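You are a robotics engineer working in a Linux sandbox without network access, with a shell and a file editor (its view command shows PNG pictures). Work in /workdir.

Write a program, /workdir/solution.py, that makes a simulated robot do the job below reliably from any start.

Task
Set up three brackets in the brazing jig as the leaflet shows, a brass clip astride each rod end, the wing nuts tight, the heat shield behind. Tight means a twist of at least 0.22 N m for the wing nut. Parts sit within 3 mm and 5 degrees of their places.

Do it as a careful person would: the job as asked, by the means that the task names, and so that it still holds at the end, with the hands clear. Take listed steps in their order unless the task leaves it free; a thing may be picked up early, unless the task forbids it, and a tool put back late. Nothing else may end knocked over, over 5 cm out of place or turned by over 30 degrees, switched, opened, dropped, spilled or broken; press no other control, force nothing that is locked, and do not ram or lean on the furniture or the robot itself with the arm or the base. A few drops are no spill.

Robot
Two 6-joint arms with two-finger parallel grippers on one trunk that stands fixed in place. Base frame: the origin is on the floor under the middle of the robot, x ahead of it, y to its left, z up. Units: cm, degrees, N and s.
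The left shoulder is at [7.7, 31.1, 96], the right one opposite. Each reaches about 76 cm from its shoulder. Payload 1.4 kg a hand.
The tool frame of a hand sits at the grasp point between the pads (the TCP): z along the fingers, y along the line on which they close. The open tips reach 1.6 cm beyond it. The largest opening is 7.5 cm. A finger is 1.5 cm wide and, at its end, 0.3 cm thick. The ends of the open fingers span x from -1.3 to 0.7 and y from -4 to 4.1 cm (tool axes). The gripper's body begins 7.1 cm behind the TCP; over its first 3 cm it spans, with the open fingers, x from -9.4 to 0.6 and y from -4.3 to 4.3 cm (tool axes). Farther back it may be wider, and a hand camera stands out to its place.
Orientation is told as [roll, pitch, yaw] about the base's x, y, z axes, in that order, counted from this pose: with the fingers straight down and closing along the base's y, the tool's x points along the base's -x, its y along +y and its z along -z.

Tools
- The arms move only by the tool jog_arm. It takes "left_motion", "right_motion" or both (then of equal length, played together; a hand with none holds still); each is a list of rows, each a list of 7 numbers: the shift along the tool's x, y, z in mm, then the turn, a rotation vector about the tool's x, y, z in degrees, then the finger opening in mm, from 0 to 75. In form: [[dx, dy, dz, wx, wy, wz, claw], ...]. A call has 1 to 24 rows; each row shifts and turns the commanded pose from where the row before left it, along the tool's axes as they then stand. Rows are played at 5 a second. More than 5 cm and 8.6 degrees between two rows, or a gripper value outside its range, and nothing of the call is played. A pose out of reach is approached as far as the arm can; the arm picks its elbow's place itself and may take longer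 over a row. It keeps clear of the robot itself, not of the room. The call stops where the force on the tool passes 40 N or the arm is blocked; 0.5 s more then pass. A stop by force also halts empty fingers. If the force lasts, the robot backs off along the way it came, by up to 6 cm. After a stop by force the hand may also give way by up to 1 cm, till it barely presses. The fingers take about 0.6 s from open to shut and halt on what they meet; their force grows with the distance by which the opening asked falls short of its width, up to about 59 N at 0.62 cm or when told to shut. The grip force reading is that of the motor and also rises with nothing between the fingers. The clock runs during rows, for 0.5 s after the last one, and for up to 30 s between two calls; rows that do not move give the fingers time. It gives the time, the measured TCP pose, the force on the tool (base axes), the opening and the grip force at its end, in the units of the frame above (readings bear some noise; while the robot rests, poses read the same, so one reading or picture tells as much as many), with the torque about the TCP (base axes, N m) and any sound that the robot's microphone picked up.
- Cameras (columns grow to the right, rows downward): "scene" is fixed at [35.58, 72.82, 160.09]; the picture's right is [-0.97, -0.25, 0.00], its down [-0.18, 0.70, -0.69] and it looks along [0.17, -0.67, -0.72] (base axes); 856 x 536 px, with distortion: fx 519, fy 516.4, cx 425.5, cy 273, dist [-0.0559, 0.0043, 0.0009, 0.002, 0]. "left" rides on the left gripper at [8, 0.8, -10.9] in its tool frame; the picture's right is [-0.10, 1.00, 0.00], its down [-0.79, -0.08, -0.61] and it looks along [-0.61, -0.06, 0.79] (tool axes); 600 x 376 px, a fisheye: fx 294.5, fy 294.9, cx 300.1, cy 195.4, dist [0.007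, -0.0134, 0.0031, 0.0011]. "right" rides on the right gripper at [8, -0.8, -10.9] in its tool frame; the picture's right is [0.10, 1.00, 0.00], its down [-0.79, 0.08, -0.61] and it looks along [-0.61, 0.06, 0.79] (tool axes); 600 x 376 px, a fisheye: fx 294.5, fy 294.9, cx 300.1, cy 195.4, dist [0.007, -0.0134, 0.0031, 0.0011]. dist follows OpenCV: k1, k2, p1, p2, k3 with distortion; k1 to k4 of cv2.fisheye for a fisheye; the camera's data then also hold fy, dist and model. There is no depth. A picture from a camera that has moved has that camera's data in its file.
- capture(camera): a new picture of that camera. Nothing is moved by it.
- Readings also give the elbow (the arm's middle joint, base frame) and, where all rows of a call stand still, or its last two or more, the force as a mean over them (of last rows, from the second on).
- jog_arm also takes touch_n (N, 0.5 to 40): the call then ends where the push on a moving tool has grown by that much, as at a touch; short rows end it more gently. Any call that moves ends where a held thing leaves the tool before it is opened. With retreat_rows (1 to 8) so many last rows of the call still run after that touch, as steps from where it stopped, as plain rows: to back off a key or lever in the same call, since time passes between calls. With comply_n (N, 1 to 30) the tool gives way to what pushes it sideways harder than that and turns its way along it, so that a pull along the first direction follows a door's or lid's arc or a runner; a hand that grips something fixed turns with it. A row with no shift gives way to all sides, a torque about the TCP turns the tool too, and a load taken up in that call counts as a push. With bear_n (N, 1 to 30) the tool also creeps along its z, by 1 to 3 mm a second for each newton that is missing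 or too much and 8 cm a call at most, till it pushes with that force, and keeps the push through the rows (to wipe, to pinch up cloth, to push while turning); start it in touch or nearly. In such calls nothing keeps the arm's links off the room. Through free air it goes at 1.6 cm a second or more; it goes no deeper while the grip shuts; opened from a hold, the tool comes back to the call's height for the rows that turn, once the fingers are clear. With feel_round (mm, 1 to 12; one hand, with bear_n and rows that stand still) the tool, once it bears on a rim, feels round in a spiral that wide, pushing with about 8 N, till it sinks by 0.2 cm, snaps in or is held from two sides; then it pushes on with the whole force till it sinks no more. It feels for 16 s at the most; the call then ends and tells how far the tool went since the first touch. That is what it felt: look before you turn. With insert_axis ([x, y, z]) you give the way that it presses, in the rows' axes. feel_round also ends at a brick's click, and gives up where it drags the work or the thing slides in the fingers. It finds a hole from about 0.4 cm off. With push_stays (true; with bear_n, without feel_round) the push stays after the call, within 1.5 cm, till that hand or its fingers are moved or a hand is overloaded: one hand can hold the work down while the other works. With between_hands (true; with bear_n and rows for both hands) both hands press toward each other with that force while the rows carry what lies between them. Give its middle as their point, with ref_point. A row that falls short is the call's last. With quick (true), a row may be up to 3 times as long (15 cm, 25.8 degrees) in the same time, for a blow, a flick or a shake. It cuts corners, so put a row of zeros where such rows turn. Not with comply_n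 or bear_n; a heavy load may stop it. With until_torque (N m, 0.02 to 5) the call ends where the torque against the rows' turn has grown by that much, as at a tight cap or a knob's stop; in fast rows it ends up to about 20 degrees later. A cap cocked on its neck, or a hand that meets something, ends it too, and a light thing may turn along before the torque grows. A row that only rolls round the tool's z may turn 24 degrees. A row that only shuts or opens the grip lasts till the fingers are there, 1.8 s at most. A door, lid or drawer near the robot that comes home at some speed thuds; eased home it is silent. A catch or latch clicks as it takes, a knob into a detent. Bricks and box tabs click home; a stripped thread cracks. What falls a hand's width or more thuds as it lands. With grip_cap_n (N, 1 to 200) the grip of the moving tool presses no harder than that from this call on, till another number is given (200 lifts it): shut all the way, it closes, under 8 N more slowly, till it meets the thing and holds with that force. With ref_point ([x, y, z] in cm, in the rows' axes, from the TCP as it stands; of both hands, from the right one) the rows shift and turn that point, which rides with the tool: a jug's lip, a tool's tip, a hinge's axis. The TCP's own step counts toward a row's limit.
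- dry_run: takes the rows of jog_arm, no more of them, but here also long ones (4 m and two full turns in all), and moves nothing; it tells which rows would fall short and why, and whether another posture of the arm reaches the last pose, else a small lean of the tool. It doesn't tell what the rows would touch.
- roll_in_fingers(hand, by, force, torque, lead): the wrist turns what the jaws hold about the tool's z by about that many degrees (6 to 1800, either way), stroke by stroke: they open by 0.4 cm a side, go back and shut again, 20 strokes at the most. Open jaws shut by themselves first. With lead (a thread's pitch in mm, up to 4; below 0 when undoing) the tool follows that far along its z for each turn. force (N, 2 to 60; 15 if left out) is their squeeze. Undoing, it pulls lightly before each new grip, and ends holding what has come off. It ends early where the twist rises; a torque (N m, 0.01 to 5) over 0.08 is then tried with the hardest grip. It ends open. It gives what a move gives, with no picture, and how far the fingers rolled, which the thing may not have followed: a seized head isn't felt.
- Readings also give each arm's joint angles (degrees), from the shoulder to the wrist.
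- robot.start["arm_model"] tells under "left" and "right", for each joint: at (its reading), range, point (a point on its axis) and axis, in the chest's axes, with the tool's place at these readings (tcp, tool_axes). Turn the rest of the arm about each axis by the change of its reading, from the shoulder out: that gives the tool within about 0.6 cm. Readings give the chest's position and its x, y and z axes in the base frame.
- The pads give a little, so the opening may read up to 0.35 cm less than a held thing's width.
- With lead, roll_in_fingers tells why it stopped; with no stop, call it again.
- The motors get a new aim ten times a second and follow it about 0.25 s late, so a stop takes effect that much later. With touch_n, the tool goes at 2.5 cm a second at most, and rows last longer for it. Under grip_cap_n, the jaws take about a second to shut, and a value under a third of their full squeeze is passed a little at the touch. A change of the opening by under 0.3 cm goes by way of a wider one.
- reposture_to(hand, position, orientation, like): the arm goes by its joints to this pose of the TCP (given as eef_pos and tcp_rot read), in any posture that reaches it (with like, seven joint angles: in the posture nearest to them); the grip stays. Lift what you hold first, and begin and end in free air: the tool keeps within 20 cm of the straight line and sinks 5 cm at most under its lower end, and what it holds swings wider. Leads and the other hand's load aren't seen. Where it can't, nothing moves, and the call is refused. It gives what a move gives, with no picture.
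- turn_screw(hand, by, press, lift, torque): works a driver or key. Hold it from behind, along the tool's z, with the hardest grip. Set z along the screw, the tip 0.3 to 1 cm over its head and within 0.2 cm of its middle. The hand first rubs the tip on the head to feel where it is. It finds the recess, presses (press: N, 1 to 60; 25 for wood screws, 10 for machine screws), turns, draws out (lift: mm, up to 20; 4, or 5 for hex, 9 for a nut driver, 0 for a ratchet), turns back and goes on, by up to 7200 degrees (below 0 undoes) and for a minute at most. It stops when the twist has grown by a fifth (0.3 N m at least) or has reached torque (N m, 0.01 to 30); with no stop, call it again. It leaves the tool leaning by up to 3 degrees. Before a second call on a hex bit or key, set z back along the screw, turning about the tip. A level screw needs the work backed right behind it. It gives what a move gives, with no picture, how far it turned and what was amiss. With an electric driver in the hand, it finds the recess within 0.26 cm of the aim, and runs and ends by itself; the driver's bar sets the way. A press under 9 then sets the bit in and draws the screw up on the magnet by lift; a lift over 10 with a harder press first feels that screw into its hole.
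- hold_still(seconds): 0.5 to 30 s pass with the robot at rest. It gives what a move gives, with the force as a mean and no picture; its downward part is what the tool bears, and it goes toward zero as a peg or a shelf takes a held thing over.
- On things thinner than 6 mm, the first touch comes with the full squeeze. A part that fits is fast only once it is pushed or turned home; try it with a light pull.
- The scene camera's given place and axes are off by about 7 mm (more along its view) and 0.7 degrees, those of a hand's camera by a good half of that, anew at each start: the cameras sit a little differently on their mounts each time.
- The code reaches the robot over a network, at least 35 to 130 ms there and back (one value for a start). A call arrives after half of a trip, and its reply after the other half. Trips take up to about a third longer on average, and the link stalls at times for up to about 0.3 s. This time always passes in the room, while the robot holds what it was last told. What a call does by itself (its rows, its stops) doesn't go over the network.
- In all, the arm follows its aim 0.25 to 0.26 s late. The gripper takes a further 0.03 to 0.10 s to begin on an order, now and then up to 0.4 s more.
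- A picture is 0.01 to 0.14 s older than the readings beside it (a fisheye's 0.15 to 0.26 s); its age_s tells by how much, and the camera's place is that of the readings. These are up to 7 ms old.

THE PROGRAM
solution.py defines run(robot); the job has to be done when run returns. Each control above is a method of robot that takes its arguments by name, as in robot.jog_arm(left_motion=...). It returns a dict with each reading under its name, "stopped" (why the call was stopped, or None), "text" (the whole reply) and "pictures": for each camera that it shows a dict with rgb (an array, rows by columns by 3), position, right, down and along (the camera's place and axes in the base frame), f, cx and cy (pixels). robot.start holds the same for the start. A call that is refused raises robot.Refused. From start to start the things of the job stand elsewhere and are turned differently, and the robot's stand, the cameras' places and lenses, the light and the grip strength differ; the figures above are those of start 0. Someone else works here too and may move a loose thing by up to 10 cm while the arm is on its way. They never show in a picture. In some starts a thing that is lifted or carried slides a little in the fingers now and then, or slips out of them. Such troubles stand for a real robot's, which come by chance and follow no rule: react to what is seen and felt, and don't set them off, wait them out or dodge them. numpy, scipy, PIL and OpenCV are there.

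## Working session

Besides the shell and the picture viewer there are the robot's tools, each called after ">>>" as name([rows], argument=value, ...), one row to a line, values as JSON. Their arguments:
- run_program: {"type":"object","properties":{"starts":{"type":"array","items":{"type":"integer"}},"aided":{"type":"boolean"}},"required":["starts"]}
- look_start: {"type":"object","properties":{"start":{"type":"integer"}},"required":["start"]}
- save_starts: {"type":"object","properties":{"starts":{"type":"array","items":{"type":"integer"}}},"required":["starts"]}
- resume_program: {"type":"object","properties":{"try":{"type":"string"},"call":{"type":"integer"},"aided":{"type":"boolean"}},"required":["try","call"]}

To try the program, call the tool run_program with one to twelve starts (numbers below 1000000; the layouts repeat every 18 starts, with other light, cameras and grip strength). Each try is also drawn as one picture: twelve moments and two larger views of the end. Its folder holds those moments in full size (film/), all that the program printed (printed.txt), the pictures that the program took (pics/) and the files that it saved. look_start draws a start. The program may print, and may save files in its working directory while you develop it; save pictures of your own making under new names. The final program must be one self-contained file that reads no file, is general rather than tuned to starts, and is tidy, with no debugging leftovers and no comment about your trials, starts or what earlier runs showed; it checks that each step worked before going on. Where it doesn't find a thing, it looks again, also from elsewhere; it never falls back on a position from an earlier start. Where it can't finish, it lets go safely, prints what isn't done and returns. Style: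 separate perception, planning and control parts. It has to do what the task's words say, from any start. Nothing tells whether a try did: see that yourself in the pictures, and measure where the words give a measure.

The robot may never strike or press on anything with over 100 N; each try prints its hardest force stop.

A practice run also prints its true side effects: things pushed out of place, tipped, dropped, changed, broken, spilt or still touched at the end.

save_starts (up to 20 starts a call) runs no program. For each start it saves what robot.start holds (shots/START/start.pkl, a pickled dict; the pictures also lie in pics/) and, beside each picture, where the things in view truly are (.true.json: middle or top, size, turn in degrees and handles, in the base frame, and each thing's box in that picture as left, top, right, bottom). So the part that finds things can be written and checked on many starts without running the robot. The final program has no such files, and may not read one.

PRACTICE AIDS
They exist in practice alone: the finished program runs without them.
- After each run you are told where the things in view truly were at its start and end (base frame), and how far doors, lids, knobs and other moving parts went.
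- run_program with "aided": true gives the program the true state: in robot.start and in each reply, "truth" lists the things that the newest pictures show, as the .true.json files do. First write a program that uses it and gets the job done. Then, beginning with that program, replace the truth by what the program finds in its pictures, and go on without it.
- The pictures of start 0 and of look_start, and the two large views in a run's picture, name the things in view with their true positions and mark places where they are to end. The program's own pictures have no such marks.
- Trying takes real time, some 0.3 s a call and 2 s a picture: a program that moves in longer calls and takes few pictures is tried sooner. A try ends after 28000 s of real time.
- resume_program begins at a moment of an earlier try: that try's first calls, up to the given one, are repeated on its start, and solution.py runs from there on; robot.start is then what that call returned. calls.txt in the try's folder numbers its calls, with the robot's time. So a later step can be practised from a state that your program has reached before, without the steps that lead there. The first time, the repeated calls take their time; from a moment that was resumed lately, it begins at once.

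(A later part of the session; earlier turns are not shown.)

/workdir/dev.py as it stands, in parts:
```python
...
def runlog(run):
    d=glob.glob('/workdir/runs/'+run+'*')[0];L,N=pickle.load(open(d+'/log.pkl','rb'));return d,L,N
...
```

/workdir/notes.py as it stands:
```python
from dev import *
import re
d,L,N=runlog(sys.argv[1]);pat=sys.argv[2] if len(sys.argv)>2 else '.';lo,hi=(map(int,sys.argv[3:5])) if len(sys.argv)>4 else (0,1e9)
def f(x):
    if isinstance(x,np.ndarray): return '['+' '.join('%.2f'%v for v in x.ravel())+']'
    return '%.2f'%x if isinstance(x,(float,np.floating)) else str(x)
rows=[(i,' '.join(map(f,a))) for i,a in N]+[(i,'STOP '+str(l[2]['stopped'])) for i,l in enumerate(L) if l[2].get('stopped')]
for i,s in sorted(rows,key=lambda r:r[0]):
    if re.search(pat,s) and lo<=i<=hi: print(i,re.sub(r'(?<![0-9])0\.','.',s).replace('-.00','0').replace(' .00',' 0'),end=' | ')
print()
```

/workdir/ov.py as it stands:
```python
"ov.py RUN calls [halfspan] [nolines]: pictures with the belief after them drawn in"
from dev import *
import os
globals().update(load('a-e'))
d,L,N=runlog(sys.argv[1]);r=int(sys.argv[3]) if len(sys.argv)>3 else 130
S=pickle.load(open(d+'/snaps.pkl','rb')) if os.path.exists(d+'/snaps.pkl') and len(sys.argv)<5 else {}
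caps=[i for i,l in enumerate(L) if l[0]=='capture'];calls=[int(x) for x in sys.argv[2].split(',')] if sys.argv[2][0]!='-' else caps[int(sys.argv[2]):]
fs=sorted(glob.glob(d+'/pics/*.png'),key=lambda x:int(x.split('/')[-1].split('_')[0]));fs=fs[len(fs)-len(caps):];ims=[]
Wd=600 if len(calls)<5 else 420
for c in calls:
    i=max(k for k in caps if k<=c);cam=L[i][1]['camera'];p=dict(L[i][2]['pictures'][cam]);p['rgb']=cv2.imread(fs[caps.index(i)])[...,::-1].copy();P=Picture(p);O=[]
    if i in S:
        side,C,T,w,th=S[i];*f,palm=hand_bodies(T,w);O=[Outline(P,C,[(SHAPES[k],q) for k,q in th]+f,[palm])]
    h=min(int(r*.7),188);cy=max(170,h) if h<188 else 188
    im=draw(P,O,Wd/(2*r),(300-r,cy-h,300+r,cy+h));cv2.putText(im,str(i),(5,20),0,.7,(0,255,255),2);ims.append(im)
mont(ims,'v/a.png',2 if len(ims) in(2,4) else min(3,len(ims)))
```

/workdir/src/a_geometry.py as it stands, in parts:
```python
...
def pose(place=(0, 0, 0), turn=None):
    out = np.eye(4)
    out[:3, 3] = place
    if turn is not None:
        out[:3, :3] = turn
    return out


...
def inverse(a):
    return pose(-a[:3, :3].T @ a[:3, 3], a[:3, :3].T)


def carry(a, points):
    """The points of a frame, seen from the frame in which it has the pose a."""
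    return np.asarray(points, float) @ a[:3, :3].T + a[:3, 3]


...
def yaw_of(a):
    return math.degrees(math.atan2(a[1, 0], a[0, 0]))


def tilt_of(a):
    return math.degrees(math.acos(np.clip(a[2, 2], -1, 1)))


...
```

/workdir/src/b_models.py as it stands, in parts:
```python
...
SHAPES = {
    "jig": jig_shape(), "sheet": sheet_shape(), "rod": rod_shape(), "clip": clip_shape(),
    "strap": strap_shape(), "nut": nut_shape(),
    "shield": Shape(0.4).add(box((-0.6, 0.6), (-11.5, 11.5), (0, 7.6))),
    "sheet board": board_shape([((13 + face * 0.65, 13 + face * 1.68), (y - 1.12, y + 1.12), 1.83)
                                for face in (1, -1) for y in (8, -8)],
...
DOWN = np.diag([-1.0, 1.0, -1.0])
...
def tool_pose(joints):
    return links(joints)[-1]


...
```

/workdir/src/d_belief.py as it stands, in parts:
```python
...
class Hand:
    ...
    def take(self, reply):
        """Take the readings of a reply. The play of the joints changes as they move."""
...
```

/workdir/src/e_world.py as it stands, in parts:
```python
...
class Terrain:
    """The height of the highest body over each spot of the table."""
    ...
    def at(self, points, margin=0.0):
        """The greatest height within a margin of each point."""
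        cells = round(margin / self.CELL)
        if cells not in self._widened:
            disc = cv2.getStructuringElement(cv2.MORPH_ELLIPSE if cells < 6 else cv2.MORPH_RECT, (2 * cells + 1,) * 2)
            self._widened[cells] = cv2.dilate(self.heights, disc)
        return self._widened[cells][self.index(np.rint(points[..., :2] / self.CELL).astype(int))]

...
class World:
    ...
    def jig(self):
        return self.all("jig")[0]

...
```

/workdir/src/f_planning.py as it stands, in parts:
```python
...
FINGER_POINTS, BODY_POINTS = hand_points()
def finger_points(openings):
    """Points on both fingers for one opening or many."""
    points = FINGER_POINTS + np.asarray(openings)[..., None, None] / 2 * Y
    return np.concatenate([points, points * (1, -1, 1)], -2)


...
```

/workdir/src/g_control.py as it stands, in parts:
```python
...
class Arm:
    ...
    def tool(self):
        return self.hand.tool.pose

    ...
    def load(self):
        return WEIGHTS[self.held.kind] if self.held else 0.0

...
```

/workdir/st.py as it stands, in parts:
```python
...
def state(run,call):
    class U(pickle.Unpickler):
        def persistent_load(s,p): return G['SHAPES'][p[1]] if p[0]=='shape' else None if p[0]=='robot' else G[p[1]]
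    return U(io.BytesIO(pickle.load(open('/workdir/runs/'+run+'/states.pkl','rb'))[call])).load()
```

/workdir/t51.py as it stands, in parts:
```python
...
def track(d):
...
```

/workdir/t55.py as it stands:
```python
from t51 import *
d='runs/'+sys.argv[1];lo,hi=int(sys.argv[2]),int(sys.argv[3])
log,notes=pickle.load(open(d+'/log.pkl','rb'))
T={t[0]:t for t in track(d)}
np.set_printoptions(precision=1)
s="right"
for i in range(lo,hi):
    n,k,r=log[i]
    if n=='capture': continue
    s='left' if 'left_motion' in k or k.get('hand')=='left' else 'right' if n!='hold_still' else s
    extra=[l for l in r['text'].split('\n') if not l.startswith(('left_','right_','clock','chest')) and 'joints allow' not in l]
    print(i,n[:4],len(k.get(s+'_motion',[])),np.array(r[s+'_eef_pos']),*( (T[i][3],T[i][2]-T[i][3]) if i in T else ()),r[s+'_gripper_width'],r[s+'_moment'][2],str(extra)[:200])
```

```bash
cd /workdir; cat t51.py; cat > t64.py <<'E'
from t51 import *
globals().update(load('a-b'))
rows=[]
for r in (217,219,220,222,226,228,230,231,233):
    d='runs/043_start%d'%r
    log,notes=pickle.load(open(d+'/log.pkl','rb'))
    T={t[0]:t for t in track(d)}
    since={'left':0,'right':0}
    for i,(n,k,rep) in enumerate(log):
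        if n=='reposture_to': since[k['hand']]=0
        if n=='jog_arm':
            s='left' if 'left_motion' in k else 'right'; since[s]+=1
            if i in T and i+1<len(log) and log[i+1][0]=='hold_still' and rep[s+'_gripper_width']>5.5:
                q=np.array(log[i+1][2][s+'_joint angles'])
                e=(tool_pose(T[i][2])-tool_pose(q))[:3,3]
                rows.append((since[s],*e,*(T[i][2]-q)))
R=np.array(rows)
for lo,hi in ((1,2),(2,5),(5,10),(10,20),(20,40),(40,80),(80,300)):
    m=(R[:,0]>=lo)&(R[:,0]<hi)
    print(lo,hi,m.sum(),R[m,1:4].mean(0),R[m,1:4].std(0),R[m,4:].std(0))
E
python3 t64.py
```

```text
from dev import *
import glob
globals().update(load())
def track(d):
    log,notes=pickle.load(open(d+'/log.pkl','rb'))
    aim={'left':None,'right':None};out=[]
    def rd(r,s):
        turn=Rotation.from_euler('xyz',r[s+'_tcp_rot'],degrees=True).as_matrix()@DOWN
        return pose(np.array(r[s+'_eef_pos'])-SHOULDERS[s],turn)
    for i,(n,k,r) in enumerate(log):
        if n=='reposture_to':
            s=k['hand'];aim[s]=pose(np.array(k['position'])-SHOULDERS[s],Rotation.from_euler('xyz',k['orientation'],degrees=True).as_matrix()@DOWN)
        if n=='jog_arm':
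            s='left' if 'left_motion' in k else 'right'
            if aim[s] is None: continue
            for row in k[s+'_motion']: aim[s]=aim[s]@step_pose(np.array(row[:6])/(10,10,10,1,1,1))
            if r['stopped']: aim[s]=rd(r,s);continue
            out.append((i,s,solve_joints(aim[s])[0],solve_joints(rd(r,s))[0],r[s+'_wrist_force'],r[s+'_moment']))
    return out
if __name__=='__main__':
  for d in sorted(glob.glob('runs/0[23]*')):
    try: T=track(d)
    except Exception as e: print(d,e);continue
    for i,s,a,q,f,m in T:
        if (a-q)[3]>3.0 and q[3]>60: print(d[5:],i,s,q.round(0),(a-q).round(1),np.round(m,1))
  File "/workdir/t64.py", line 16, in <module>
    rows.append((since[s],*e,*(T[i][2]-q)))
                               ~~~~~~~^~
ValueError: operands could not be broadcast together with shapes (6,) (7,) 
```

```bash
cd /workdir; sed -i "s/q=np.array(log\[i+1\]\[2\]\[s+'_joint angles'\])/q=T[i][3]/" t64.py; python3 t64.py
```

```text
1 2 98 [ 0.18  0.04 -0.12] [0.14 0.13 0.12] [0.11 0.31 0.62 0.56 0.43 0.49]
2 5 157 [ 0.    0.05 -0.07] [0.26 0.15 0.19] [0.11 0.36 0.57 0.79 0.45 0.54]
5 10 65 [ 0.06 -0.03  0.07] [0.22 0.1  0.29] [0.1  0.39 0.39 0.66 0.54 0.51]
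10 20 152 [0.09 0.01 0.06] [0.23 0.15 0.27] [0.1  0.35 0.54 0.94 0.51 0.59]
20 40 169 [0.04 0.03 0.01] [0.24 0.16 0.27] [0.1  0.39 0.59 0.9  0.49 0.56]
40 80 165 [-0.08  0.08 -0.03] [0.28 0.19 0.28] [0.13 0.46 0.72 0.93 0.52 0.7 ]
80 300 54 [-0.1  -0.02 -0.16] [0.31 0.23 0.4 ] [0.25 1.05 1.45 1.19 0.61 0.81]
```

```bash
cd /workdir; python3 ov.py 043_start231 839,877,896,915,935,1044,1101,1122,1142 110 2>&1 | tail -5; python3 t55.py 043_start231 896 936 2>&1 | cut -c1-200
```

```text
897 jog_ 5 [59.2 -0.2 86.7] [-39.1  63.1  46.   35.9  47.7 -48.4] [ 0.   0.8 -1.5  0.4  0.7 -0.7] 6.05 -0.06 []
898 jog_ 10 [60.5  1.1 86.6] [-19.1  59.8  53.7  26.7 -44.5  43.9] [ 0.2  0.8 -1.9  3.4 -1.5  4. ] 1.55 0.13 []
899 jog_ 2 [60.2  1.2 86.5] [-19.1  60.   52.8  29.2 -45.3  47.5] [ 0.1  0.5 -1.   0.9 -0.7  0.4] 5.98 0.08 []
900 jog_ 10 [59.5 -0.7 89. ] [-39.1  62.4  42.4  38.3  46.7 -47.1] [ 0.2  0.6 -1.1  2.3  0.9 -1. ] 5.98 -0.09 []
901 jog_ 5 [59.2 -0.3 86.8] [-39.1  63.   46.1  35.8  47.5 -48.3] [ 0.1  0.7 -1.   0.1  0.7 -0.4] 5.98 -0.13 []
902 jog_ 10 [60.5  1.2 86.5] [-19.   60.5  51.9  29.  -44.8  46.2] [ 0.1  0.3 -0.6  1.5 -1.2  2. ] 1.48 0.13 []
903 jog_ 2 [60.   1.3 85.9] [-19.   60.7  52.5  29.8 -45.4  47.5] [ 0.1  0.1 -1.1  0.7 -0.6  0.7] 5.98 0.08 []
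904 jog_ 10 [59.5 -0.6 89.1] [-39.   62.3  42.4  38.6  46.4 -47. ] [ 0.   0.7 -1.   1.9  1.2 -1.1] 5.98 -0.08 []
905 jog_ 5 [59.3 -0.3 86.5] [-39.   63.6  45.3  36.1  47.3 -48.4] [ 0.   0.1 -0.1 -0.3  0.9 -0.3] 5.98 -0.12 []
906 jog_ 10 [60.5  1.3 86.3] [-19.1  59.9  53.7  27.1 -43.9  43.9] [ 0.2  0.9 -2.2  3.3 -2.2  4.4] 3.74 0.15 []
907 jog_ 2 [60.3  1.2 86.4] [-19.1  60.2  52.8  28.9 -45.1  47.4] [ 0.2  0.6 -1.4  1.5 -0.9  0.8] 5.98 0.07 []
908 jog_ 10 [59.4 -0.6 88.9] [-39.   61.8  43.8  37.7  46.3 -46.7] [ 0.1  1.2 -2.3  2.7  1.2 -1.3] 5.98 -0.08 []
909 jog_ 5 [59.1 -0.3 86.8] [-39.1  62.8  46.2  35.8  47.4 -48.3] [ 0.1  0.9 -1.  -0.1  0.7 -0.4] 5.98 -0.08 []
910 jog_ 10 [60.4  1.3 86.3] [-19.   59.8  53.8  27.2 -44.4  44.1] [ 0.   1.  -2.3  3.1 -1.6  4.1] 1.58 0.14 []
911 jog_ 2 [60.2  1.2 86.4] [-19.   60.2  52.7  29.1 -45.2  47.6] [ 0.1  0.7 -1.2  1.2 -0.8  0.6] 5.98 0.05 []
912 jog_ 10 [59.5 -0.7 88.8] [-39.1  62.4  42.8  38.1  46.6 -47. ] [ 0.1  0.6 -1.2  2.2  0.9 -1. ] 5.98 -0.09 []
913 hold 0 [59.2 -0.4 88.7] 5.98 -0.11 []
914 hold 0 [59.2 -0.4 88.7] 5.98 -0.11 []
916 jog_ 5 [59.1 -0.3 86.5] [-39.2  63.2  46.2  35.6  47.6 -48.3] [ 0.1  0.8 -1.4  0.3  0.8 -0.7] 5.98 -0.11 []
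917 jog_ 10 [60.1  2.2 86.2] [-18.5  58.8  54.9  29.1 -43.5  45.9] [-0.4  1.8 -2.9  0.7 -2.5  2. ] 0.32 0.06 []
918 jog_ 2 [60.2  1.4 86.4] [-18.9  59.9  53.2  29.  -45.4  47.7] [-0.   0.8 -1.2  0.8 -0.6  0.2] 6.01 0.09 []
919 jog_ 10 [59.4 -0.8 88.9] [-39.2  62.5  42.5  38.4  46.7 -47.4] [ 0.2  0.5 -0.8  1.9  0.9 -0.7] 6.01 -0.08 []
920 jog_ 5 [59.1 -0.1 86.4] [-39.1  62.4  48.   34.3  47.6 -48.2] [ 0.1  1.3 -2.7  1.2  0.6 -0.5] 6.01 -0.06 []
921 jog_ 10 [60.4  1.5 86.2] 3.71 -0.07 ['stopped in row 10 (left hand): the torque grew by the amount asked; the commanded pose is now the measured one']
922 repo 0 [60.4  1.5 86.2] 3.71 -0.01 []
923 jog_ 1 [60.4  1.4 86.2] [-19.   60.3  52.6  28.9 -43.9  45.6] [ 0.   0.5 -0.9  1.3 -2.1  2.6] 3.71 0.39 []
924 jog_ 2 [60.4  1.1 86.6] [-19.1  60.4  52.   29.4 -45.2  47.6] [ 0.1  0.4 -0.4  0.8 -0.8  0.7] 6.01 0.12 []
925 jog_ 10 [59.6 -0.7 89. ] [-38.9  62.8  41.7  38.8  46.5 -47. ] [ 0.   0.2 -0.   1.5  1.1 -1. ] 6.01 -0.09 []
926 jog_ 5 [59.3 -0.3 86.5] [-39.   63.6  45.3  36.2  47.2 -48.4] [-0.   0.2  0.  -0.7  1.  -0.3] 6.01 -0.08 []
927 jog_ 10 [59.2  0.2 86.6] 1.51 -0.23 ['stopped in row 4 (left hand): the torque grew by the amount asked; the commanded pose is now the measured one']
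928 repo 0 [59.2  0.2 86.6] 1.51 0.13 []
929 jog_ 17 [60.   1.2 86.5] 1.51 0.08 ['stopped in row 14 (left hand): the torque grew by the amount asked; the commanded pose is now the measured one']
930 repo 0 [60.   1.2 86.5] 1.48 0.32 []
931 jog_ 2 [60.   1.2 86.5] [-22.3  49.2  76.5   2.6 -27.5  23.3] [ 0.   0.  -0.1  0.1 -0.2  0.2] 6.01 -0.03 []
932 jog_ 9 [59.7 -0.8 89. ] [-39.   63.3  40.7  39.3  46.6 -47.1] [ 0.1 -0.3  0.9  0.9  1.  -0.9] 6.01 -0.07 []
933 hold 0 [59.4 -0.5 88.9] 6.01 -0.1 []
934 hold 0 [59.4 -0.5 88.9] 6.01 -0.11 []
```

View /workdir/v/a.png

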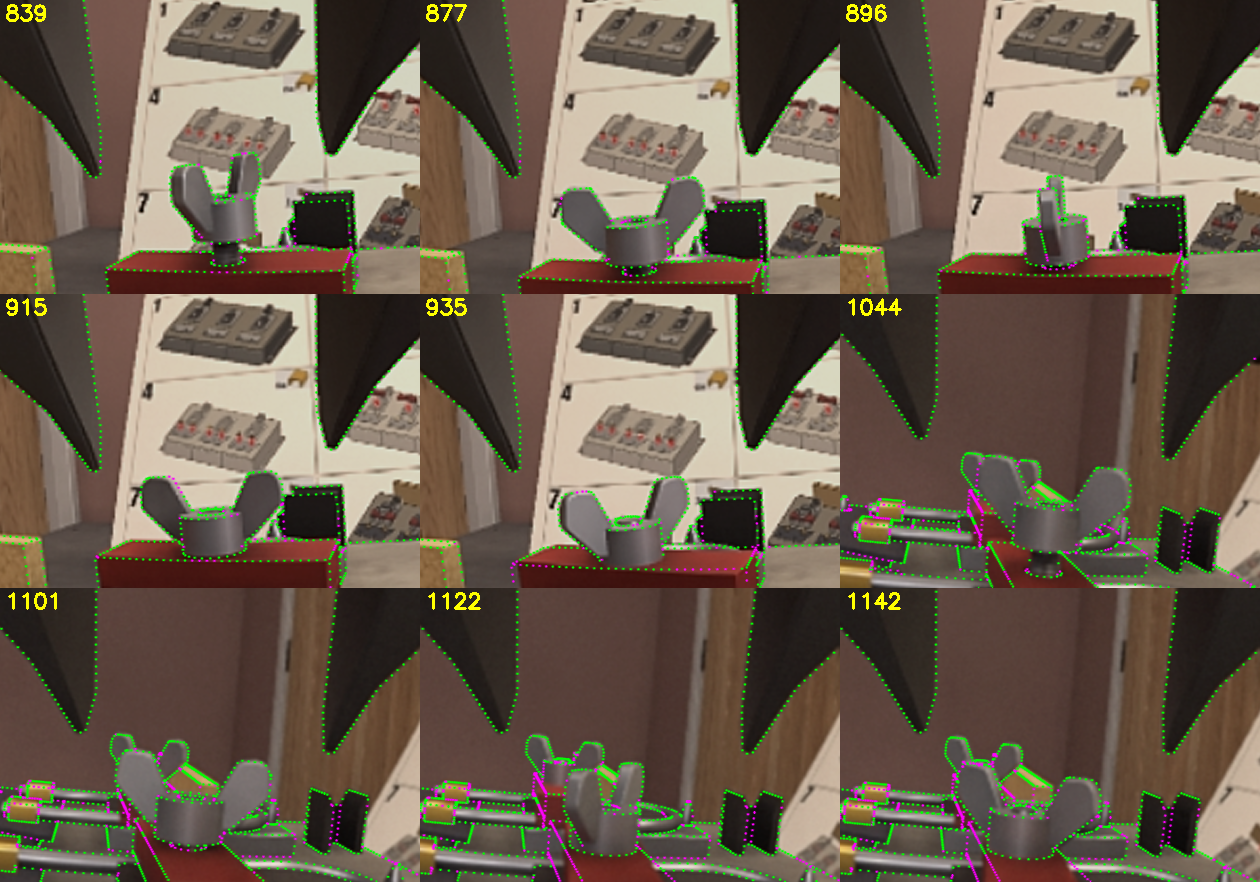

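```bash
cd /workdir; nproc; python3 notes.py 043_start229 '^(leg|trouble|grip|sink|rolled|saved|tow|board|STOP)' 775 830 2>&1 | cut -c1-3000; echo; python3 notes.py 043_start223 '^(leg|trouble|grip|sink|rolled|saved|tow|board|STOP|drag)' 735 900 2>&1 | cut -c1-4500; cat t63.py t56.py st.py
```

```text
2
775 saved 775 | 785 leg strap 2 right 13.17 [71.33 -11.78 74.68] 50.51 2.00 | 792 sink [.77 -.15 1.75] .27 | 793 sink [.75 -.18 1.82] .60 | 794 sink [.74 -.20 1.86] .98 | 795 sink [.76 -.20 1.90] 1.40 | 796 sink [.77 -.18 1.92] .43 | 797 sink [.76 -.20 1.90] .84 | 798 sink [.76 -.23 1.91] 1.27 | 800 grip strap 2.00 1.58 .10 [-1.25 -.42 -1.07 13.42 -4.73 -12.21] | 802 trouble the fingers missed a strap | 805 leg strap 2 right 13.37 [71.36 -11.72 74.66] 50.87 2.00 | 812 sink [.63 -.26 1.61] .08 | 813 sink [.66 -.28 1.68] .23 | 814 sink [.67 -.29 1.72] .42 | 815 sink [.62 -.36 1.77] .67 | 816 sink [.61 -.32 1.75] .89 | 817 sink [.63 -.33 1.83] 1.19 | 818 sink [.64 -.31 1.84] 1.50 | 819 sink [.63 -.33 1.87] .34 | 820 sink [.57 -.34 1.85] .66 | 821 sink [.57 -.32 1.84] .98 | 822 sink [.58 -.31 1.87] 1.32 | 824 grip strap 2.00 1.55 .10 [-1.33 -.28 -1.10 16.39 -4.27 -12.64] | 826 trouble the fingers missed a strap | 829 leg strap 2 right 13.35 [71.36 -11.73 74.67] 50.94 2.00 | 

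735 saved 735 | 755 drag .64 1.90 [-.64 -.10 -.12] | 756 drag 1.84 2.38 [-1.84 -.10 -.04] | 757 drag 3.70 2.75 [-3.70 -.06 -.01] | 758 drag 6.18 3.17 [-6.18 -.03 -.06] | 759 drag 8.86 3.52 [-8.86 -.05 -.06] | 760 drag 9.96 4.06 [-9.96 -.03 -.04] | 761 drag 10.18 4.36 [-10.18 -.03 -.10] | 767 board [45.07 -37.75 74.86] 1.96 | 767 tow [-.69 .68 2.80] [.01 0 1.41] [.00 -7.50 0] | 772 sink [.22 .09 1.31] .23 | 773 sink [.47 -.06 .97] .60 | 774 sink [.76 -.01 .70] .70 | 775 sink [.46 -.30 .22] .32 | 776 sink [.44 -.32 .31] .41 | 777 sink [.51 -.39 .44] .54 | 778 sink [.53 -.48 .61] .70 | 779 sink [.57 -.50 .72] .82 | 780 sink [.60 -.50 .83] 1.06 | 781 tow down [-.47 -.46 1.86] | 782 drag 1.13 .16 [.34 -1.13 -.38] | 783 drag 3.41 -.01 [-.20 -3.41 -1.11] | 784 drag 6.51 -.12 [-.87 -6.51 -1.68] | 785 drag 7.23 .18 [-.94 -7.23 -1.70] | 796 tow [-.68 .67 2.80] [.01 0 1.40] [.00 -6.25 0] | 800 sink [.31 -.06 1.33] .20 | 801 sink [.55 -.05 .74] .34 | 802 sink [.42 -.19 .39] .13 | 803 sink [.37 -.25 .41] .15 | 804 sink [.39 -.25 .43] .18 | 805 sink [.46 -.25 .48] .22 | 806 sink [.51 -.36 .62] .36 | 807 sink [.53 -.38 .64] .40 | 808 sink [.57 -.42 .80] .61 | 809 sink [.59 -.43 .90] .91 | 810 sink [.60 -.40 .98] 1.28 | 811 tow down [-.23 -.52 2.16] | 812 drag 1.05 .25 [.33 -1.05 -.26] | 813 drag 3.37 -.05 [-.18 -3.37 -1.22] | 814 drag 6.46 -.29 [-.92 -6.46 -1.99] | 825 tow [-.68 .67 2.80] [.02 0 1.40] [.00 -6.25 0] | 829 sink [.21 0 1.26] .23 | 830 sink [.35 -.03 .92] .55 | 831 sink [.50 -.12 .61] .56 | 832 sink [.38 -.22 .30] .26 | 833 sink [.41 -.21 .36] .31 | 834 sink [.47 -.30 .44] .40 | 835 sink [.54 -.38 .52] .48 | 836 sink [.55 -.39 .66] .61 | 837 sink [.59 -.44 .76] .77 | 838 sink [.59 -.43 .89] 1.05 | 839 tow down [-.40 -.50 1.94] | 840 drag 1.11 .18 [.34 -1.11 -.29] | 841 drag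 3.74 -.40 [-.52 -3.74 -1.47] | 842 drag 6.09 -.22 [-.94 -6.09 -1.81] | 853 tow [-.68 .67 2.80] [.02 0 1.40] [.00 -6.25 0] | 857 sink [.14 -.09 1.23] .22 | 858 sink [.31 0 .88] .51 | 859 sink [.54 .02 .77] .68 | 860 sink [.71 -.04 .81] .89 | 861 sink [.44 -.24 .40] .69 | 862 sink [.49 -.29 .46] .75 | 863 sink [.55 -.32 .56] .86 | 864 sink [.59 -.41 .67] .97 | 865 sink [.58 -.52 .82] 1.19 | 866 tow down [-.45 -.52 1.96] | 867 drag .91 .40 [.31 -.91 -.12] | 868 drag 3.21 -.02 [-.29 -3.21 -1.18] | 869 drag 6.36 -.19 [-.86 -6.36 -1.83] | 
from sim0 import *
def setoff(W,side,off):
    h=W.hands[side];h.joints.offsets=np.array([0,.4,.3,off,0,0.]);q=Hand.UPRIGHT
    h.base.local=pose(SHOULDERS[side]+tool_pose(q)[:3,3]-tool_pose(q+h.joints.offsets)[:3,3]);h.joints.move_to(h.joints.readings)
for n in map(int,sys.argv[1].split(',')):
  for off in (-5,-2.5,0):
    W=world(n);t0=time.time()
    for s in W.hands: setoff(W,s,off)
    st=max(W.all('strap'),key=lambda t:t.centre[0])
    W.things=[t for t in W.things if t.kind not in('rod','sheet','clip','strap') or t is st]
    for k in('sheet','rod'):
        for s in seats(k): W.add(k,W.jig.pose@s,spread_of(.01,.01))
    out=[];B=W.all('rod board')[0]
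    for k in range(5):
        m=next_leg(W,'strap',W.jig.pose@landing('strap',2))
        out.append(m and '%.0f off %.0f'%(m[1].cost,angle_between(m[1].tool,st.pose@m[1].grasp.tool)))
        if m and not is_awkward(W,*m): break
        if k==0:
            for sh in(-10,10):
                g=best_handle(W,W.hands['right'],B,sh*X);out.append('grip %s'%(g and 180-round(tilt_of(g.tool))));W.slide(B,pose((sh,0,0)),B.pose)
            W.slide(B,pose((-10,0,0)),B.pose)
        else:
            p=plan_tow(W,st)
            if p is None: out.append('no tow');break
            out.append('tow room %.1f roll %.2f az %.0f tilt %.0f by %s'%(W.hands['right'].readings_for(p.tool)[1],p.tool[2,1],yaw_of(p.tool@pose(turn=DOWN)),180-tilt_of(p.tool),p.shift[:2].round(1)));st.local=shifted(st.pose,p.shift)
    print(n,off,*out,'%.0fs'%(time.time()-t0),sep=' | ',flush=True)
from sim0 import *
def setoff(W,side,off):
    h=W.hands[side];h.joints.offsets=np.array([0,.4,.3,off,0,0.]);q=Hand.UPRIGHT
    h.base.local=pose(SHOULDERS[side]+tool_pose(q)[:3,3]-tool_pose(q+h.joints.offsets)[:3,3]);h.joints.move_to(h.joints.readings)
for n in map(int,sys.argv[1].split(',')):
  for off in map(float,sys.argv[2].split(',')):
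    W=world(n);t0=time.time();out=[]
    for s in W.hands: setoff(W,s,off)
    B=W.all('sheet board')[0]
    def draw(a):
        sh=board_shift(W,B,a);g=best_handle(W,W.hands['left'],B,sh)
        if g is None and abs(sh[0])>1.2: return 'NOGRIP'
        W.slide(B,pose(sh),B.pose);return '%.0f'%sh[0]
    for kind in('sheet','rod','clip','strap','nut'):
        txt=kind+':'
        for i,seat in enumerate(seats(kind)):
            seat=W.jig.pose@landing(kind,i);s=''
            for k in range(4):
                m=next_leg(W,kind,seat)
                if m is None: s+='X';break
                th,leg=m
                s+='%s'%(leg.side[0])+('%.0f'%leg.cost if k==0 else '')
                th.attach(W.floor);th.local=leg.goal
                if distance(leg.goal,seat)<.1: th.seat=i;break
            if kind=='nut' and m:
                sw=best_sweep(W,th,carry(W.jig.pose@seats('nut')[i],np.zeros(3)));s+='(%s)'%(sw and '%s%d'%(sw.side[0],sw.first-sw.last))
            txt+=' '+s
            if kind=='sheet' and i==0: txt+='[%s]'%draw(3.1)
        out.append(txt)
    d=draw(16);p=plan_shield(W,W.all("shield")[0],2.5)
    print(n,off,JIG[n][:2].round(0),' | '.join(out),'| shield',d,p and (p.side,p[2:]),'%.0fs'%(time.time()-t0),flush=True)
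from cases import *
import types
G.update(load("a-i"));G["note"]=G["rot"].__globals__["note"]=lambda *a:NOTES.append(a);globals().update({k:v for k,v in G.items() if k[0]!='_'})
def state(run,call):
    class U(pickle.Unpickler):
        def persistent_load(s,p): return G['SHAPES'][p[1]] if p[0]=='shape' else None if p[0]=='robot' else G[p[1]]
    return U(io.BytesIO(pickle.load(open('/workdir/runs/'+run+'/states.pkl','rb'))[call])).load()
```

```bash
cd /workdir; cat > t65.py <<'E'
from st import *
import sys
for run,sv,calls in (('043_start229',775,(792,797,821)),('043_start223',735,(775,780,802,809))):
    d,L,N=runlog(run);job=state(run,sv);W=job.world;h=W.hands['right']
    S=pickle.load(open(d+'/snaps.pkl','rb'))
    print(run,W.jig.pose[:3,3])
    for c in calls:
        i=max(k for k in S if k<c);side,C,T,w,th=S[i]
        h.take(L[i-1][2]);t0=h.tool.pose
        h.take(L[c][2]);tool=T@inverse(t0)@h.tool.pose
        ter=Terrain([(SHAPES[k],q) for k,q in th]+[W.jig.body])
        J=[q for k,q in th if k=='jig'];J=J[0] if J else W.jig.pose
        print(c,'tool',carry(inverse(J),tool[:3,3]),'az',yaw_of(tool@pose(turn=DOWN)).__round__(),'tilt',round(180-tilt_of(tool)),'roll',tool[2,1].round(2),h.joints.readings,h.opening)
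        for name,P in (('finger',finger_points(h.opening)),('body',BODY_POINTS)):
            Q=carry(tool,P)
            for m in (0,0.5,1.2,2.0):
                cl=Q[:,2]-ter.at(Q,m);k=cl.argmin();print('   ',name,m,cl[k].round(2),P[k],carry(inverse(J),Q[k]))
E
python3 t65.py; ls runs/043_start229/film runs/043_start223/film
```

```text
043_start229 [55.51  4.35 81.23]
792 tool [ 15.   -18.38  -3.71] az 70 tilt 53 roll -0.18 [  7.89  75.52  42.68  16.57  33.77 -43.1 ] 3.08
    finger 0 0.47 [0.58 1.6  1.6 ] [ 14.39 -16.91  -5.41]
    finger 0.5 0.43 [0.58 1.84 1.6 ] [ 14.19 -16.78  -5.45]
    finger 1.2 -3.06 [ 0.67  2.31 -1.29] [ 12.28 -18.33  -3.86]
    finger 2.0 -3.91 [ 0.53  2.27 -1.02] [ 12.48 -18.1   -3.91]
    body 0 1.64 [ 10.14   1.9  -11.89] [  5.06 -30.55  -4.75]
    body 0.5 1.63 [ 10.14   1.9  -11.89] [  5.06 -30.55  -4.75]
    body 1.2 1.31 [  8.79  -1.9  -10.16] [  9.4  -30.73  -4.06]
    body 2.0 1.28 [-1.16  4.6  -6.8 ] [  7.91 -19.34   0.48]
797 tool [ 14.93 -18.41  -3.66] az 76 tilt 57 roll -0.27 [  8.48  69.88  57.57   1.26  31.25 -42.93] 3.02
    finger 0 0.39 [0.58 1.81 1.6 ] [ 14.37 -16.83  -5.49]
    finger 0.5 0.39 [0.58 1.81 1.6 ] [ 14.37 -16.83  -5.49]
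    finger 1.2 -3.3 [ 0.67  2.28 -1.29] [ 12.26 -18.31  -4.1 ]
    finger 2.0 -4.13 [ 0.53  2.24 -1.02] [ 12.48 -18.09  -4.12]
    body 0 0.74 [ 10.14   1.9  -11.89] [  4.85 -30.35  -5.64]
    body 0.5 0.74 [ 10.14   1.9  -11.89] [  4.85 -30.35  -5.64]
    body 1.2 0.74 [ 10.14   1.9  -11.89] [  4.85 -30.35  -5.64]
    body 2.0 0.55 [-1.16  4.6  -6.8 ] [  7.4  -19.15  -0.25]
821 tool [ 14.7 -18.4  -3.7] az 77 tilt 57 roll -0.31 [  9.29  67.87  62.96  -4.11  27.87 -42.39] 2.95
    finger 0 0.32 [0.58 1.78 1.6 ] [ 14.29 -16.86  -5.58]
    finger 0.5 -1.26 [-1.27  2.35 -2.55] [ 11.47 -17.68  -2.06]
    finger 1.2 -3.45 [ 0.53  2.2  -1.02] [ 12.31 -18.02  -4.25]
    finger 2.0 -4.25 [ 0.53  2.2  -1.02] [ 12.31 -18.02  -4.25]
    body 0 0.61 [ 10.14   1.9  -11.89] [  4.27 -30.01  -5.77]
    body 0.5 0.61 [ 10.14   1.9  -11.89] [  4.27 -30.01  -5.77]
    body 1.2 0.61 [ 10.14   1.9  -11.89] [  4.27 -30.01  -5.77]
    body 2.0 -0.55 [-1.16  4.6  -6.8 ] [  7.04 -18.78  -0.55]
043_start223 [55.57 -5.61 81.23]
775 tool [ 14.57 -16.55  -4.28] az 95 tilt 54 roll -0.4 [  0.57  73.29  49.57  17.12  38.6  -63.5 ] 0.0
    finger 0 0.12 [0.58 0.3  1.6 ] [ 15.16 -15.86  -5.75]
    finger 0.5 0.11 [0.58 0.3  1.6 ] [ 15.16 -15.86  -5.75]
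    finger 1.2 -2.83 [ 0.69  1.42 -2.89] [ 11.92 -18.39  -3.62]
    finger 2.0 -3.86 [ 0.68  1.19 -2.32] [ 12.4  -18.1   -3.86]
    body 0 0.97 [-3.22  4.6  -6.8 ] [  6.98 -17.04   0.18]
    body 0.5 0.17 [-3.22  4.6  -6.8 ] [  6.98 -17.04   0.18]
    body 1.2 -0.48 [-1.16  4.6  -6.8 ] [  7.1  -18.5   -1.27]
    body 2.0 -1.28 [-1.16  4.6  -6.8 ] [  7.1  -18.5   -1.27]
780 tool [ 14.59 -16.68  -3.72] az 97 tilt 55 roll -0.47 [  1.32  68.71  59.57   7.31  35.   -63.43] 0.0
    finger 0 0.71 [0.58 0.3  1.6 ] [ 15.31 -16.08  -5.17]
    finger 0.5 -0.29 [-2.28  1.07 -4.21] [ 11.11 -17.1   -0.28]
    finger 1.2 -2.39 [ 0.69  1.42 -2.89] [ 11.83 -18.41  -3.19]
    finger 2.0 -3.4 [ 0.68  1.19 -2.32] [ 12.34 -18.15  -3.4 ]
    body 0 0.15 [-3.22  4.6  -6.8 ] [  6.67 -16.75   0.16]
    body 0.5 0.15 [-3.22  4.6  -6.8 ] [  6.67 -16.75   0.16]
    body 1.2 -0.42 [-1.16  4.6  -6.8 ] [  6.85 -18.28  -1.21]
    body 2.0 -1.22 [-1.16  4.6  -6.8 ] [  6.85 -18.28  -1.21]
802 tool [ 14.55 -16.45  -4.09] az 94 tilt 54 roll -0.37 [  0.29  74.62  46.03  20.54  40.   -63.53] 0.0
    finger 0 0.29 [0.58 0.3  1.6 ] [ 15.1  -15.72  -5.56]
    finger 0.5 0.28 [0.58 0.3  1.6 ] [ 15.1  -15.72  -5.56]
    finger 1.2 -2.61 [ 0.69  1.42 -2.89] [ 11.94 -18.33  -3.41]
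    finger 2.0 -3.66 [ 0.68  1.19 -2.32] [ 12.41 -18.03  -3.65]
    body 0 1.31 [-3.22  4.6  -6.8 ] [  7.06 -17.12   0.52]
    body 0.5 0.51 [-3.22  4.6  -6.8 ] [  7.06 -17.12   0.52]
    body 1.2 -0.17 [-1.16  4.6  -6.8 ] [  7.17 -18.55  -0.96]
    body 2.0 -0.97 [-1.16  4.6  -6.8 ] [  7.17 -18.55  -0.96]
809 tool [ 14.56 -16.6   -3.63] az 97 tilt 55 roll -0.47 [  1.24  68.71  59.44   7.51  35.48 -63.5 ] 0.0
    finger 0 0.78 [0.58 0.3  1.6 ] [ 15.27 -15.98  -5.08]
    finger 0.5 -0.2 [-2.28  1.07 -4.21] [ 11.08 -17.06  -0.2 ]
    finger 1.2 -2.32 [ 0.69  1.42 -2.89] [ 11.81 -18.35  -3.11]
    finger 2.0 -3.33 [ 0.68  1.19 -2.32] [ 12.32 -18.09  -3.32]
    body 0 0.24 [-3.22  4.6  -6.8 ] [  6.64 -16.74   0.24]
    body 0.5 0.24 [-3.22  4.6  -6.8 ] [  6.64 -16.74   0.24]
    body 1.2 -0.34 [-1.16  4.6  -6.8 ] [  6.83 -18.26  -1.14]
    body 2.0 -1.14 [-1.16  4.6  -6.8 ] [  6.83 -18.26  -1.14]
runs/043_start223/film:
00_0s.png
01_59s.png
02_121s.png
03_221s.png
04_342s.png
05_526s.png
06_765s.png
07_947s.png
08_1173s.png
09_1531s.png
10_1889s.png
11_2268s.png

runs/043_start229/film:
00_0s.png
01_55s.png
02_120s.png
03_200s.png
04_316s.png
05_484s.png
06_787s.png
07_976s.png
08_1200s.png
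09_1489s.png
10_1830s.png
11_2144s.png
```

```bash
cd /workdir; python3 t55.py 043_start229 786 800 | cut -c1-150; python3 t55.py 043_start223 768 786 | cut -c1-150; python3 ov.py 043_start229 788,791 188; python3 - <<'E'
import pickle,numpy as np
for r,cs in (('229',range(789,799)),('223',range(771,782))):
    L,N=pickle.load(open('/workdir/runs/043_start%s/log.pkl'%r,'rb'))
    for c in cs: print(c,L[c][2].get('right_wrist_force'),L[c][2].get('right_moment'),L[c][2].get('right_elbow'))
E
```

```text
786 jog_ 14 [ 69.9 -14.2  78.8] [  7.9  75.9  38.7  22.7  34.1 -42.7] [ 0.1  0.3  0.1 -0.5  0.4 -0.6] 3.1 -0.08 []
787 hold 0 [ 70.  -14.2  78.7] 3.1 -0.08 []
789 jog_ 4 [ 70.3 -14.2  78.2] [  7.9  76.2  39.8  20.1  34.  -43. ] [ 0.2  0.1  0.5  0.4  0.2 -0.1] 3.1 0.0 []
790 hold 0 [ 70.3 -14.2  78.2] 3.1 0.01 []
792 jog_ 3 [ 70.4 -14.3  77.9] [  7.9  75.5  42.7  16.6  33.8 -43.1] [ 0.3 -0.3  1.1  1.5  0.3  0. ] 3.08 0.1 []
793 jog_ 3 [ 70.4 -14.3  78. ] [  8.   73.7  47.1  12.5  33.1 -43. ] [0.4 0.1 0.3 3.3 0.8 0.1] 3.06 0.06 []
794 jog_ 3 [ 70.4 -14.3  78. ] [  8.1  72.5  50.1   9.5  32.6 -43. ] [0.4 0.2 0.4 4.2 1.2 0.2] 3.04 0.07 []
795 jog_ 3 [ 70.4 -14.3  78. ] [  8.3  71.3  53.3   6.2  32.  -42.9] [0.5 0.4 0.1 5.5 1.7 0.3] 3.04 0.07 []
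796 jog_ 3 [ 70.4 -14.3  78. ] [  8.4  70.5  55.6   3.6  31.6 -42.9] [0.6 0.4 0.5 6.1 2.  0.5] 3.02 0.09 []
797 jog_ 3 [ 70.3 -14.3  77.9] [  8.5  69.9  57.6   1.3  31.2 -42.9] [0.7 0.3 1.1 6.5 2.2 0.7] 3.02 0.1 []
798 jog_ 3 [ 70.3 -14.3  77.9] [  8.6  68.9  60.7  -2.5  30.6 -42.9] [0.8 0.7 0.4 8.4 2.6 0.8] 3.01 0.09 []
799 jog_ 2 [ 70.7 -14.6  78.3] [  8.4  68.6  61.2  -4.1  30.4 -43. ] [ 0.2  0.3 -0.6  1.6  0.3  0. ] 3.1 0.05 []
768 jog_ 24 [ 69.7 -22.   79.5] [  0.4  71.9  44.   27.2  39.4 -63.2] [ 0.2  0.4 -0.5 -0.7  0.4 -0.3] 0.0 -0.07 []
769 jog_ 2 [ 70.  -22.   78.3] [  0.4  73.8  43.   26.2  39.4 -63.2] [ 0.2  0.3 -0.4 -0.7  0.4 -0.2] 0.0 -0.07 []
770 hold 0 [ 70.  -22.   78.3] 0.0 -0.08 []
772 jog_ 4 [ 70.1 -21.7  77.7] [  0.7  74.3  43.5  24.6  39.4 -63.1] [ 0.1  0.3  0.1 -0.6  0.3 -0.1] 0.0 -0.05 []
773 jog_ 3 [ 70.3 -21.8  77.4] [  0.6  74.7  44.2  22.8  39.4 -63.2] [ 0.2  0.2  0.6 -0.1  0.3 -0.1] 0.0 -0.05 []
774 jog_ 3 [ 70.6 -21.8  77.1] [  0.6  74.5  46.   19.7  39.4 -63.4] [ 0.2 -0.3  1.   1.3  0.3  0.1] 0.0 0.07 []
775 jog_ 3 [ 70.2 -22.1  76.6] [  0.6  73.3  49.6  17.1  38.6 -63.5] [ 0.2 -0.6  0.9  2.   1.1  0.3] 0.0 0.11 []
776 jog_ 2 [ 70.2 -22.1  76.7] [  0.6  72.3  51.7  15.2  38.3 -63.6] [ 0.4 -0.7  0.7  2.7  1.3  0.5] 0.0 0.15 []
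777 jog_ 2 [ 70.2 -22.1  76.8] [  0.7  71.5  53.4  13.5  37.6 -63.5] [ 0.5 -0.7  0.8  3.4  1.8  0.7] 0.0 0.14 []
778 jog_ 2 [ 70.2 -22.2  76.9] [  1.   70.3  55.8  11.3  36.5 -63.6] [ 0.5 -0.5  0.4  4.4  2.8  1. ] 0.0 0.15 []
779 jog_ 3 [ 70.3 -22.2  77. ] [  1.1  69.6  57.4   9.7  35.7 -63.5] [ 0.6 -0.7  0.7  4.8  3.4  1.2] 0.0 0.17 []
780 jog_ 3 [ 70.3 -22.2  77.1] [  1.3  68.7  59.6   7.3  35.  -63.4] [ 0.8 -0.6  0.6  5.7  3.9  1.5] 0.0 0.25 []
781 jog_ 3 [ 70.1 -22.2  76.7] [  1.4  68.9  59.7   7.6  34.8 -63.3] [0.7 0.1 1.1 7.2 3.6 1.7] 0.0 0.16 []
782 jog_ 4 [ 70.4 -23.4  76.3] [  0.1  70.   58.9   7.   35.7 -63.5] [ 0.1  0.1  1.3  3.6 -1.3 -0.5] 0.0 -0.02 []
783 jog_ 4 [ 69.8 -25.6  75.6] [ -2.   70.1  59.2   8.9  36.3 -65.3] [-0.1  0.2  0.1  3.4 -0.1 -0.8] 0.0 -0.19 []
784 jog_ 4 [ 69.2 -28.7  75. ] [ -5.2  71.1  56.6  14.8  38.1 -68.8] [-0.1  0.1  0.4  0.8  0.3 -0.4] 0.0 -0.09 []
785 jog_ 4 [ 69.1 -29.4  75. ] [ -6.3  71.7  55.7  15.7  39.8 -69.7] [-0.1  0.1  0.2  1.2 -0.6 -0.6] 0.0 -0.03 []
789 [-13.5, -3.6, 1.4] [0.06, 0.0, 0.0] [33.4, -26.2, 102.31]
790 [-9.2, -2.8, 3.3] [0.05, 0.01, 0.01] [33.4, -26.2, 102.31]
791 None None None
792 [13.9, -2.2, 0.3] [0.17, 0.24, 0.1] [33.31, -26.2, 102.72]
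793 [14.8, -1.2, 0.0] [0.16, 0.32, 0.06] [33.09, -26.21, 103.42]
794 [15.2, -1.8, 0.3] [0.15, 0.31, 0.07] [32.9, -26.2, 103.91]
795 [13.9, -2.1, 1.0] [0.16, 0.39, 0.07] [32.69, -26.1, 104.42]
796 [13.7, -3.8, 3.3] [0.2, 0.41, 0.09] [32.62, -26.1, 104.78]
797 [13.7, -3.9, 4.2] [0.26, 0.41, 0.1] [32.5, -26.0, 105.11]
798 [13.5, -3.6, 4.5] [0.21, 0.52, 0.09] [32.32, -25.98, 105.5]
771 None None None
772 [-3.3, -0.9, 2.9] [-0.02, 0.11, -0.05] [33.4, -29.72, 103.1]
773 [-0.5, -0.7, 4.1] [-0.02, 0.16, -0.05] [33.5, -29.68, 102.99]
774 [8.5, -1.8, 3.3] [0.05, 0.2, 0.07] [33.39, -29.69, 103.11]
775 [15.6, -2.7, -3.8] [0.11, 0.2, 0.11] [33.29, -29.72, 103.6]
776 [18.2, -2.4, -4.6] [0.11, 0.39, 0.15] [33.09, -29.68, 103.99]
777 [19.0, -2.6, -4.7] [0.17, 0.41, 0.14] [32.97, -29.62, 104.4]
778 [20.2, -2.4, -6.6] [0.14, 0.44, 0.15] [32.9, -29.6, 104.91]
779 [22.0, -3.3, -7.2] [0.14, 0.43, 0.17] [32.69, -29.48, 105.2]
780 [21.8, -3.7, -6.3] [0.19, 0.53, 0.25] [32.6, -29.39, 105.61]
781 [8.6, -3.9, 1.9] [0.14, 0.57, 0.16] [32.6, -29.4, 105.49]
```

View /workdir/v/a.png

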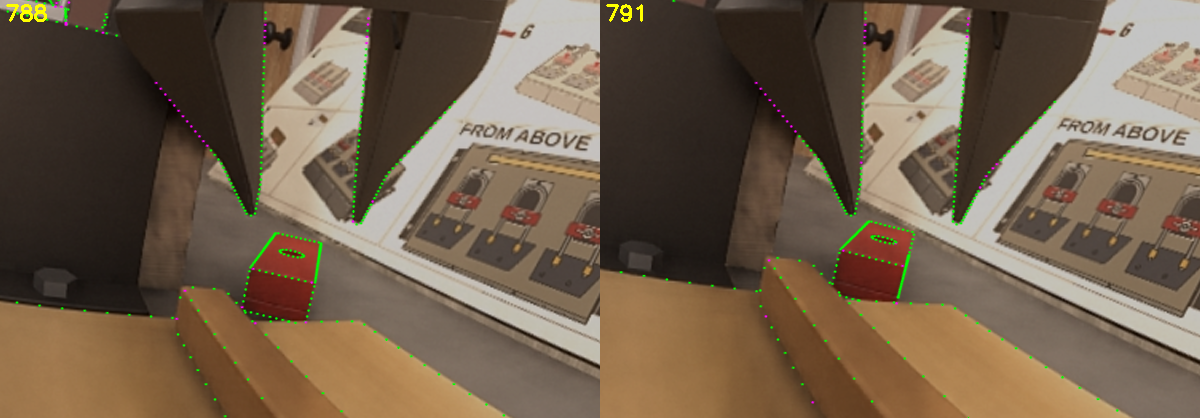

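```bash
cd /workdir; cat > t65.py <<'E'
from st import *
import sys
for run,sv,calls in (('043_start229',775,(789,792,794,797,814,821)),('043_start223',735,(773,774,775,778,780,802,809,836))):
    d,L,N=runlog(run);job=state(run,sv);W=job.world;h=W.hands['right']
    S=pickle.load(open(d+'/snaps.pkl','rb'))
    for c in calls:
        i=max(k for k in S if k<c);side,C,T,w,th=S[i]
        h.take(L[i-1][2]);t0=h.tool.pose
        h.take(L[c][2]);tool=T@inverse(t0)@h.tool.pose
        J=[q for k,q in th if k=='jig'];J=J[0] if J else W.jig.pose
        P=carry(inverse(tool)@J,np.array([(10.78,-16.97,0),(11.1,-17.5,-.8),(11.1,-17.5,-2),(11.1,-17.5,-3.2),(11.1,-17.5,-4.4),(8,-17.5,-.8)]))-h.opening/2*Y
        print(c,*P)
E
python3 t65.py; python3 - <<'E'
import json,glob
t=json.load(open(glob.glob('/workdir/shots/0/pics/*scene*.true.json')[0]))['things']
for x in t:
    if 'jig' in str(x)[:60] or 'brick' in str(x)[:60]: print(str(x)[:400])
E
```

```text
789 [-2.46  1.94 -3.31] [-1.61  1.52 -2.97] [-0.68  1.71 -2.23] [ 0.24  1.9  -1.49] [ 1.17  2.09 -0.75] [-0.89  4.09 -4.54]
792 [-2.81  2.04 -3.58] [-1.94  1.64 -3.25] [-1.01  1.85 -2.53] [-0.08  2.07 -1.8 ] [ 0.85  2.28 -1.08] [-1.28  4.2  -4.87]
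794 [-2.94  1.87 -3.58] [-2.05  1.5  -3.25] [-1.11  1.76 -2.55] [-0.18  2.02 -1.85] [ 0.76  2.29 -1.15] [-1.48  4.01 -4.97]
797 [-3.15  1.56 -3.65] [-2.25  1.24 -3.32] [-1.3   1.56 -2.66] [-0.35  1.89 -2.  ] [ 0.6   2.21 -1.34] [-1.8   3.68 -5.18]
814 [-2.98  1.89 -3.6 ] [-2.1   1.51 -3.27] [-1.17  1.75 -2.55] [-0.24  2.   -1.84] [ 0.69  2.25 -1.12] [-1.48  4.04 -4.95]
821 [-3.22  1.16 -3.72] [-2.31  0.86 -3.37] [-1.38  1.24 -2.72] [-0.44  1.61 -2.07] [ 0.5   1.98 -1.42] [-1.88  3.21 -5.35]
773 [-2.19  1.87 -4.39] [-1.23  1.71 -4.1 ] [-0.38  2.15 -3.38] [ 0.48  2.59 -2.66] [ 1.34  3.03 -1.95] [-1.35  4.42 -5.6 ]
774 [-2.45  1.85 -4.73] [-1.49  1.72 -4.44] [-0.64  2.18 -3.73] [ 0.21  2.65 -3.03] [ 1.07  3.11 -2.33] [-1.68  4.39 -5.99]
775 [-2.93  1.43 -4.72] [-1.97  1.3  -4.42] [-1.13  1.77 -3.71] [-0.29  2.25 -3.  ] [ 0.56  2.72 -2.29] [-2.15  3.96 -5.99]
778 [-2.75  1.33 -4.52] [-1.79  1.24 -4.2 ] [-0.98  1.77 -3.5 ] [-0.16  2.31 -2.8 ] [ 0.66  2.84 -2.1 ] [-2.03  3.83 -5.89]
780 [-2.6   1.25 -4.48] [-1.64  1.19 -4.15] [-0.84  1.76 -3.46] [-0.04  2.33 -2.77] [ 0.76  2.9  -2.08] [-1.91  3.72 -5.92]
802 [-2.76  1.6  -4.59] [-1.8   1.45 -4.3 ] [-0.94  1.9  -3.59] [-0.08  2.34 -2.89] [ 0.78  2.79 -2.18] [-1.96  4.15 -5.82]
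809 [-2.51  1.25 -4.44] [-1.55  1.19 -4.12] [-0.75  1.76 -3.43] [ 0.05  2.33 -2.74] [ 0.86  2.89 -2.06] [-1.84  3.73 -5.88]
836 [-2.67  1.33 -4.57] [-1.72  1.24 -4.25] [-0.89  1.78 -3.56] [-0.07  2.31 -2.86] [ 0.75  2.84 -2.17] [-1.97  3.83 -5.94]
```

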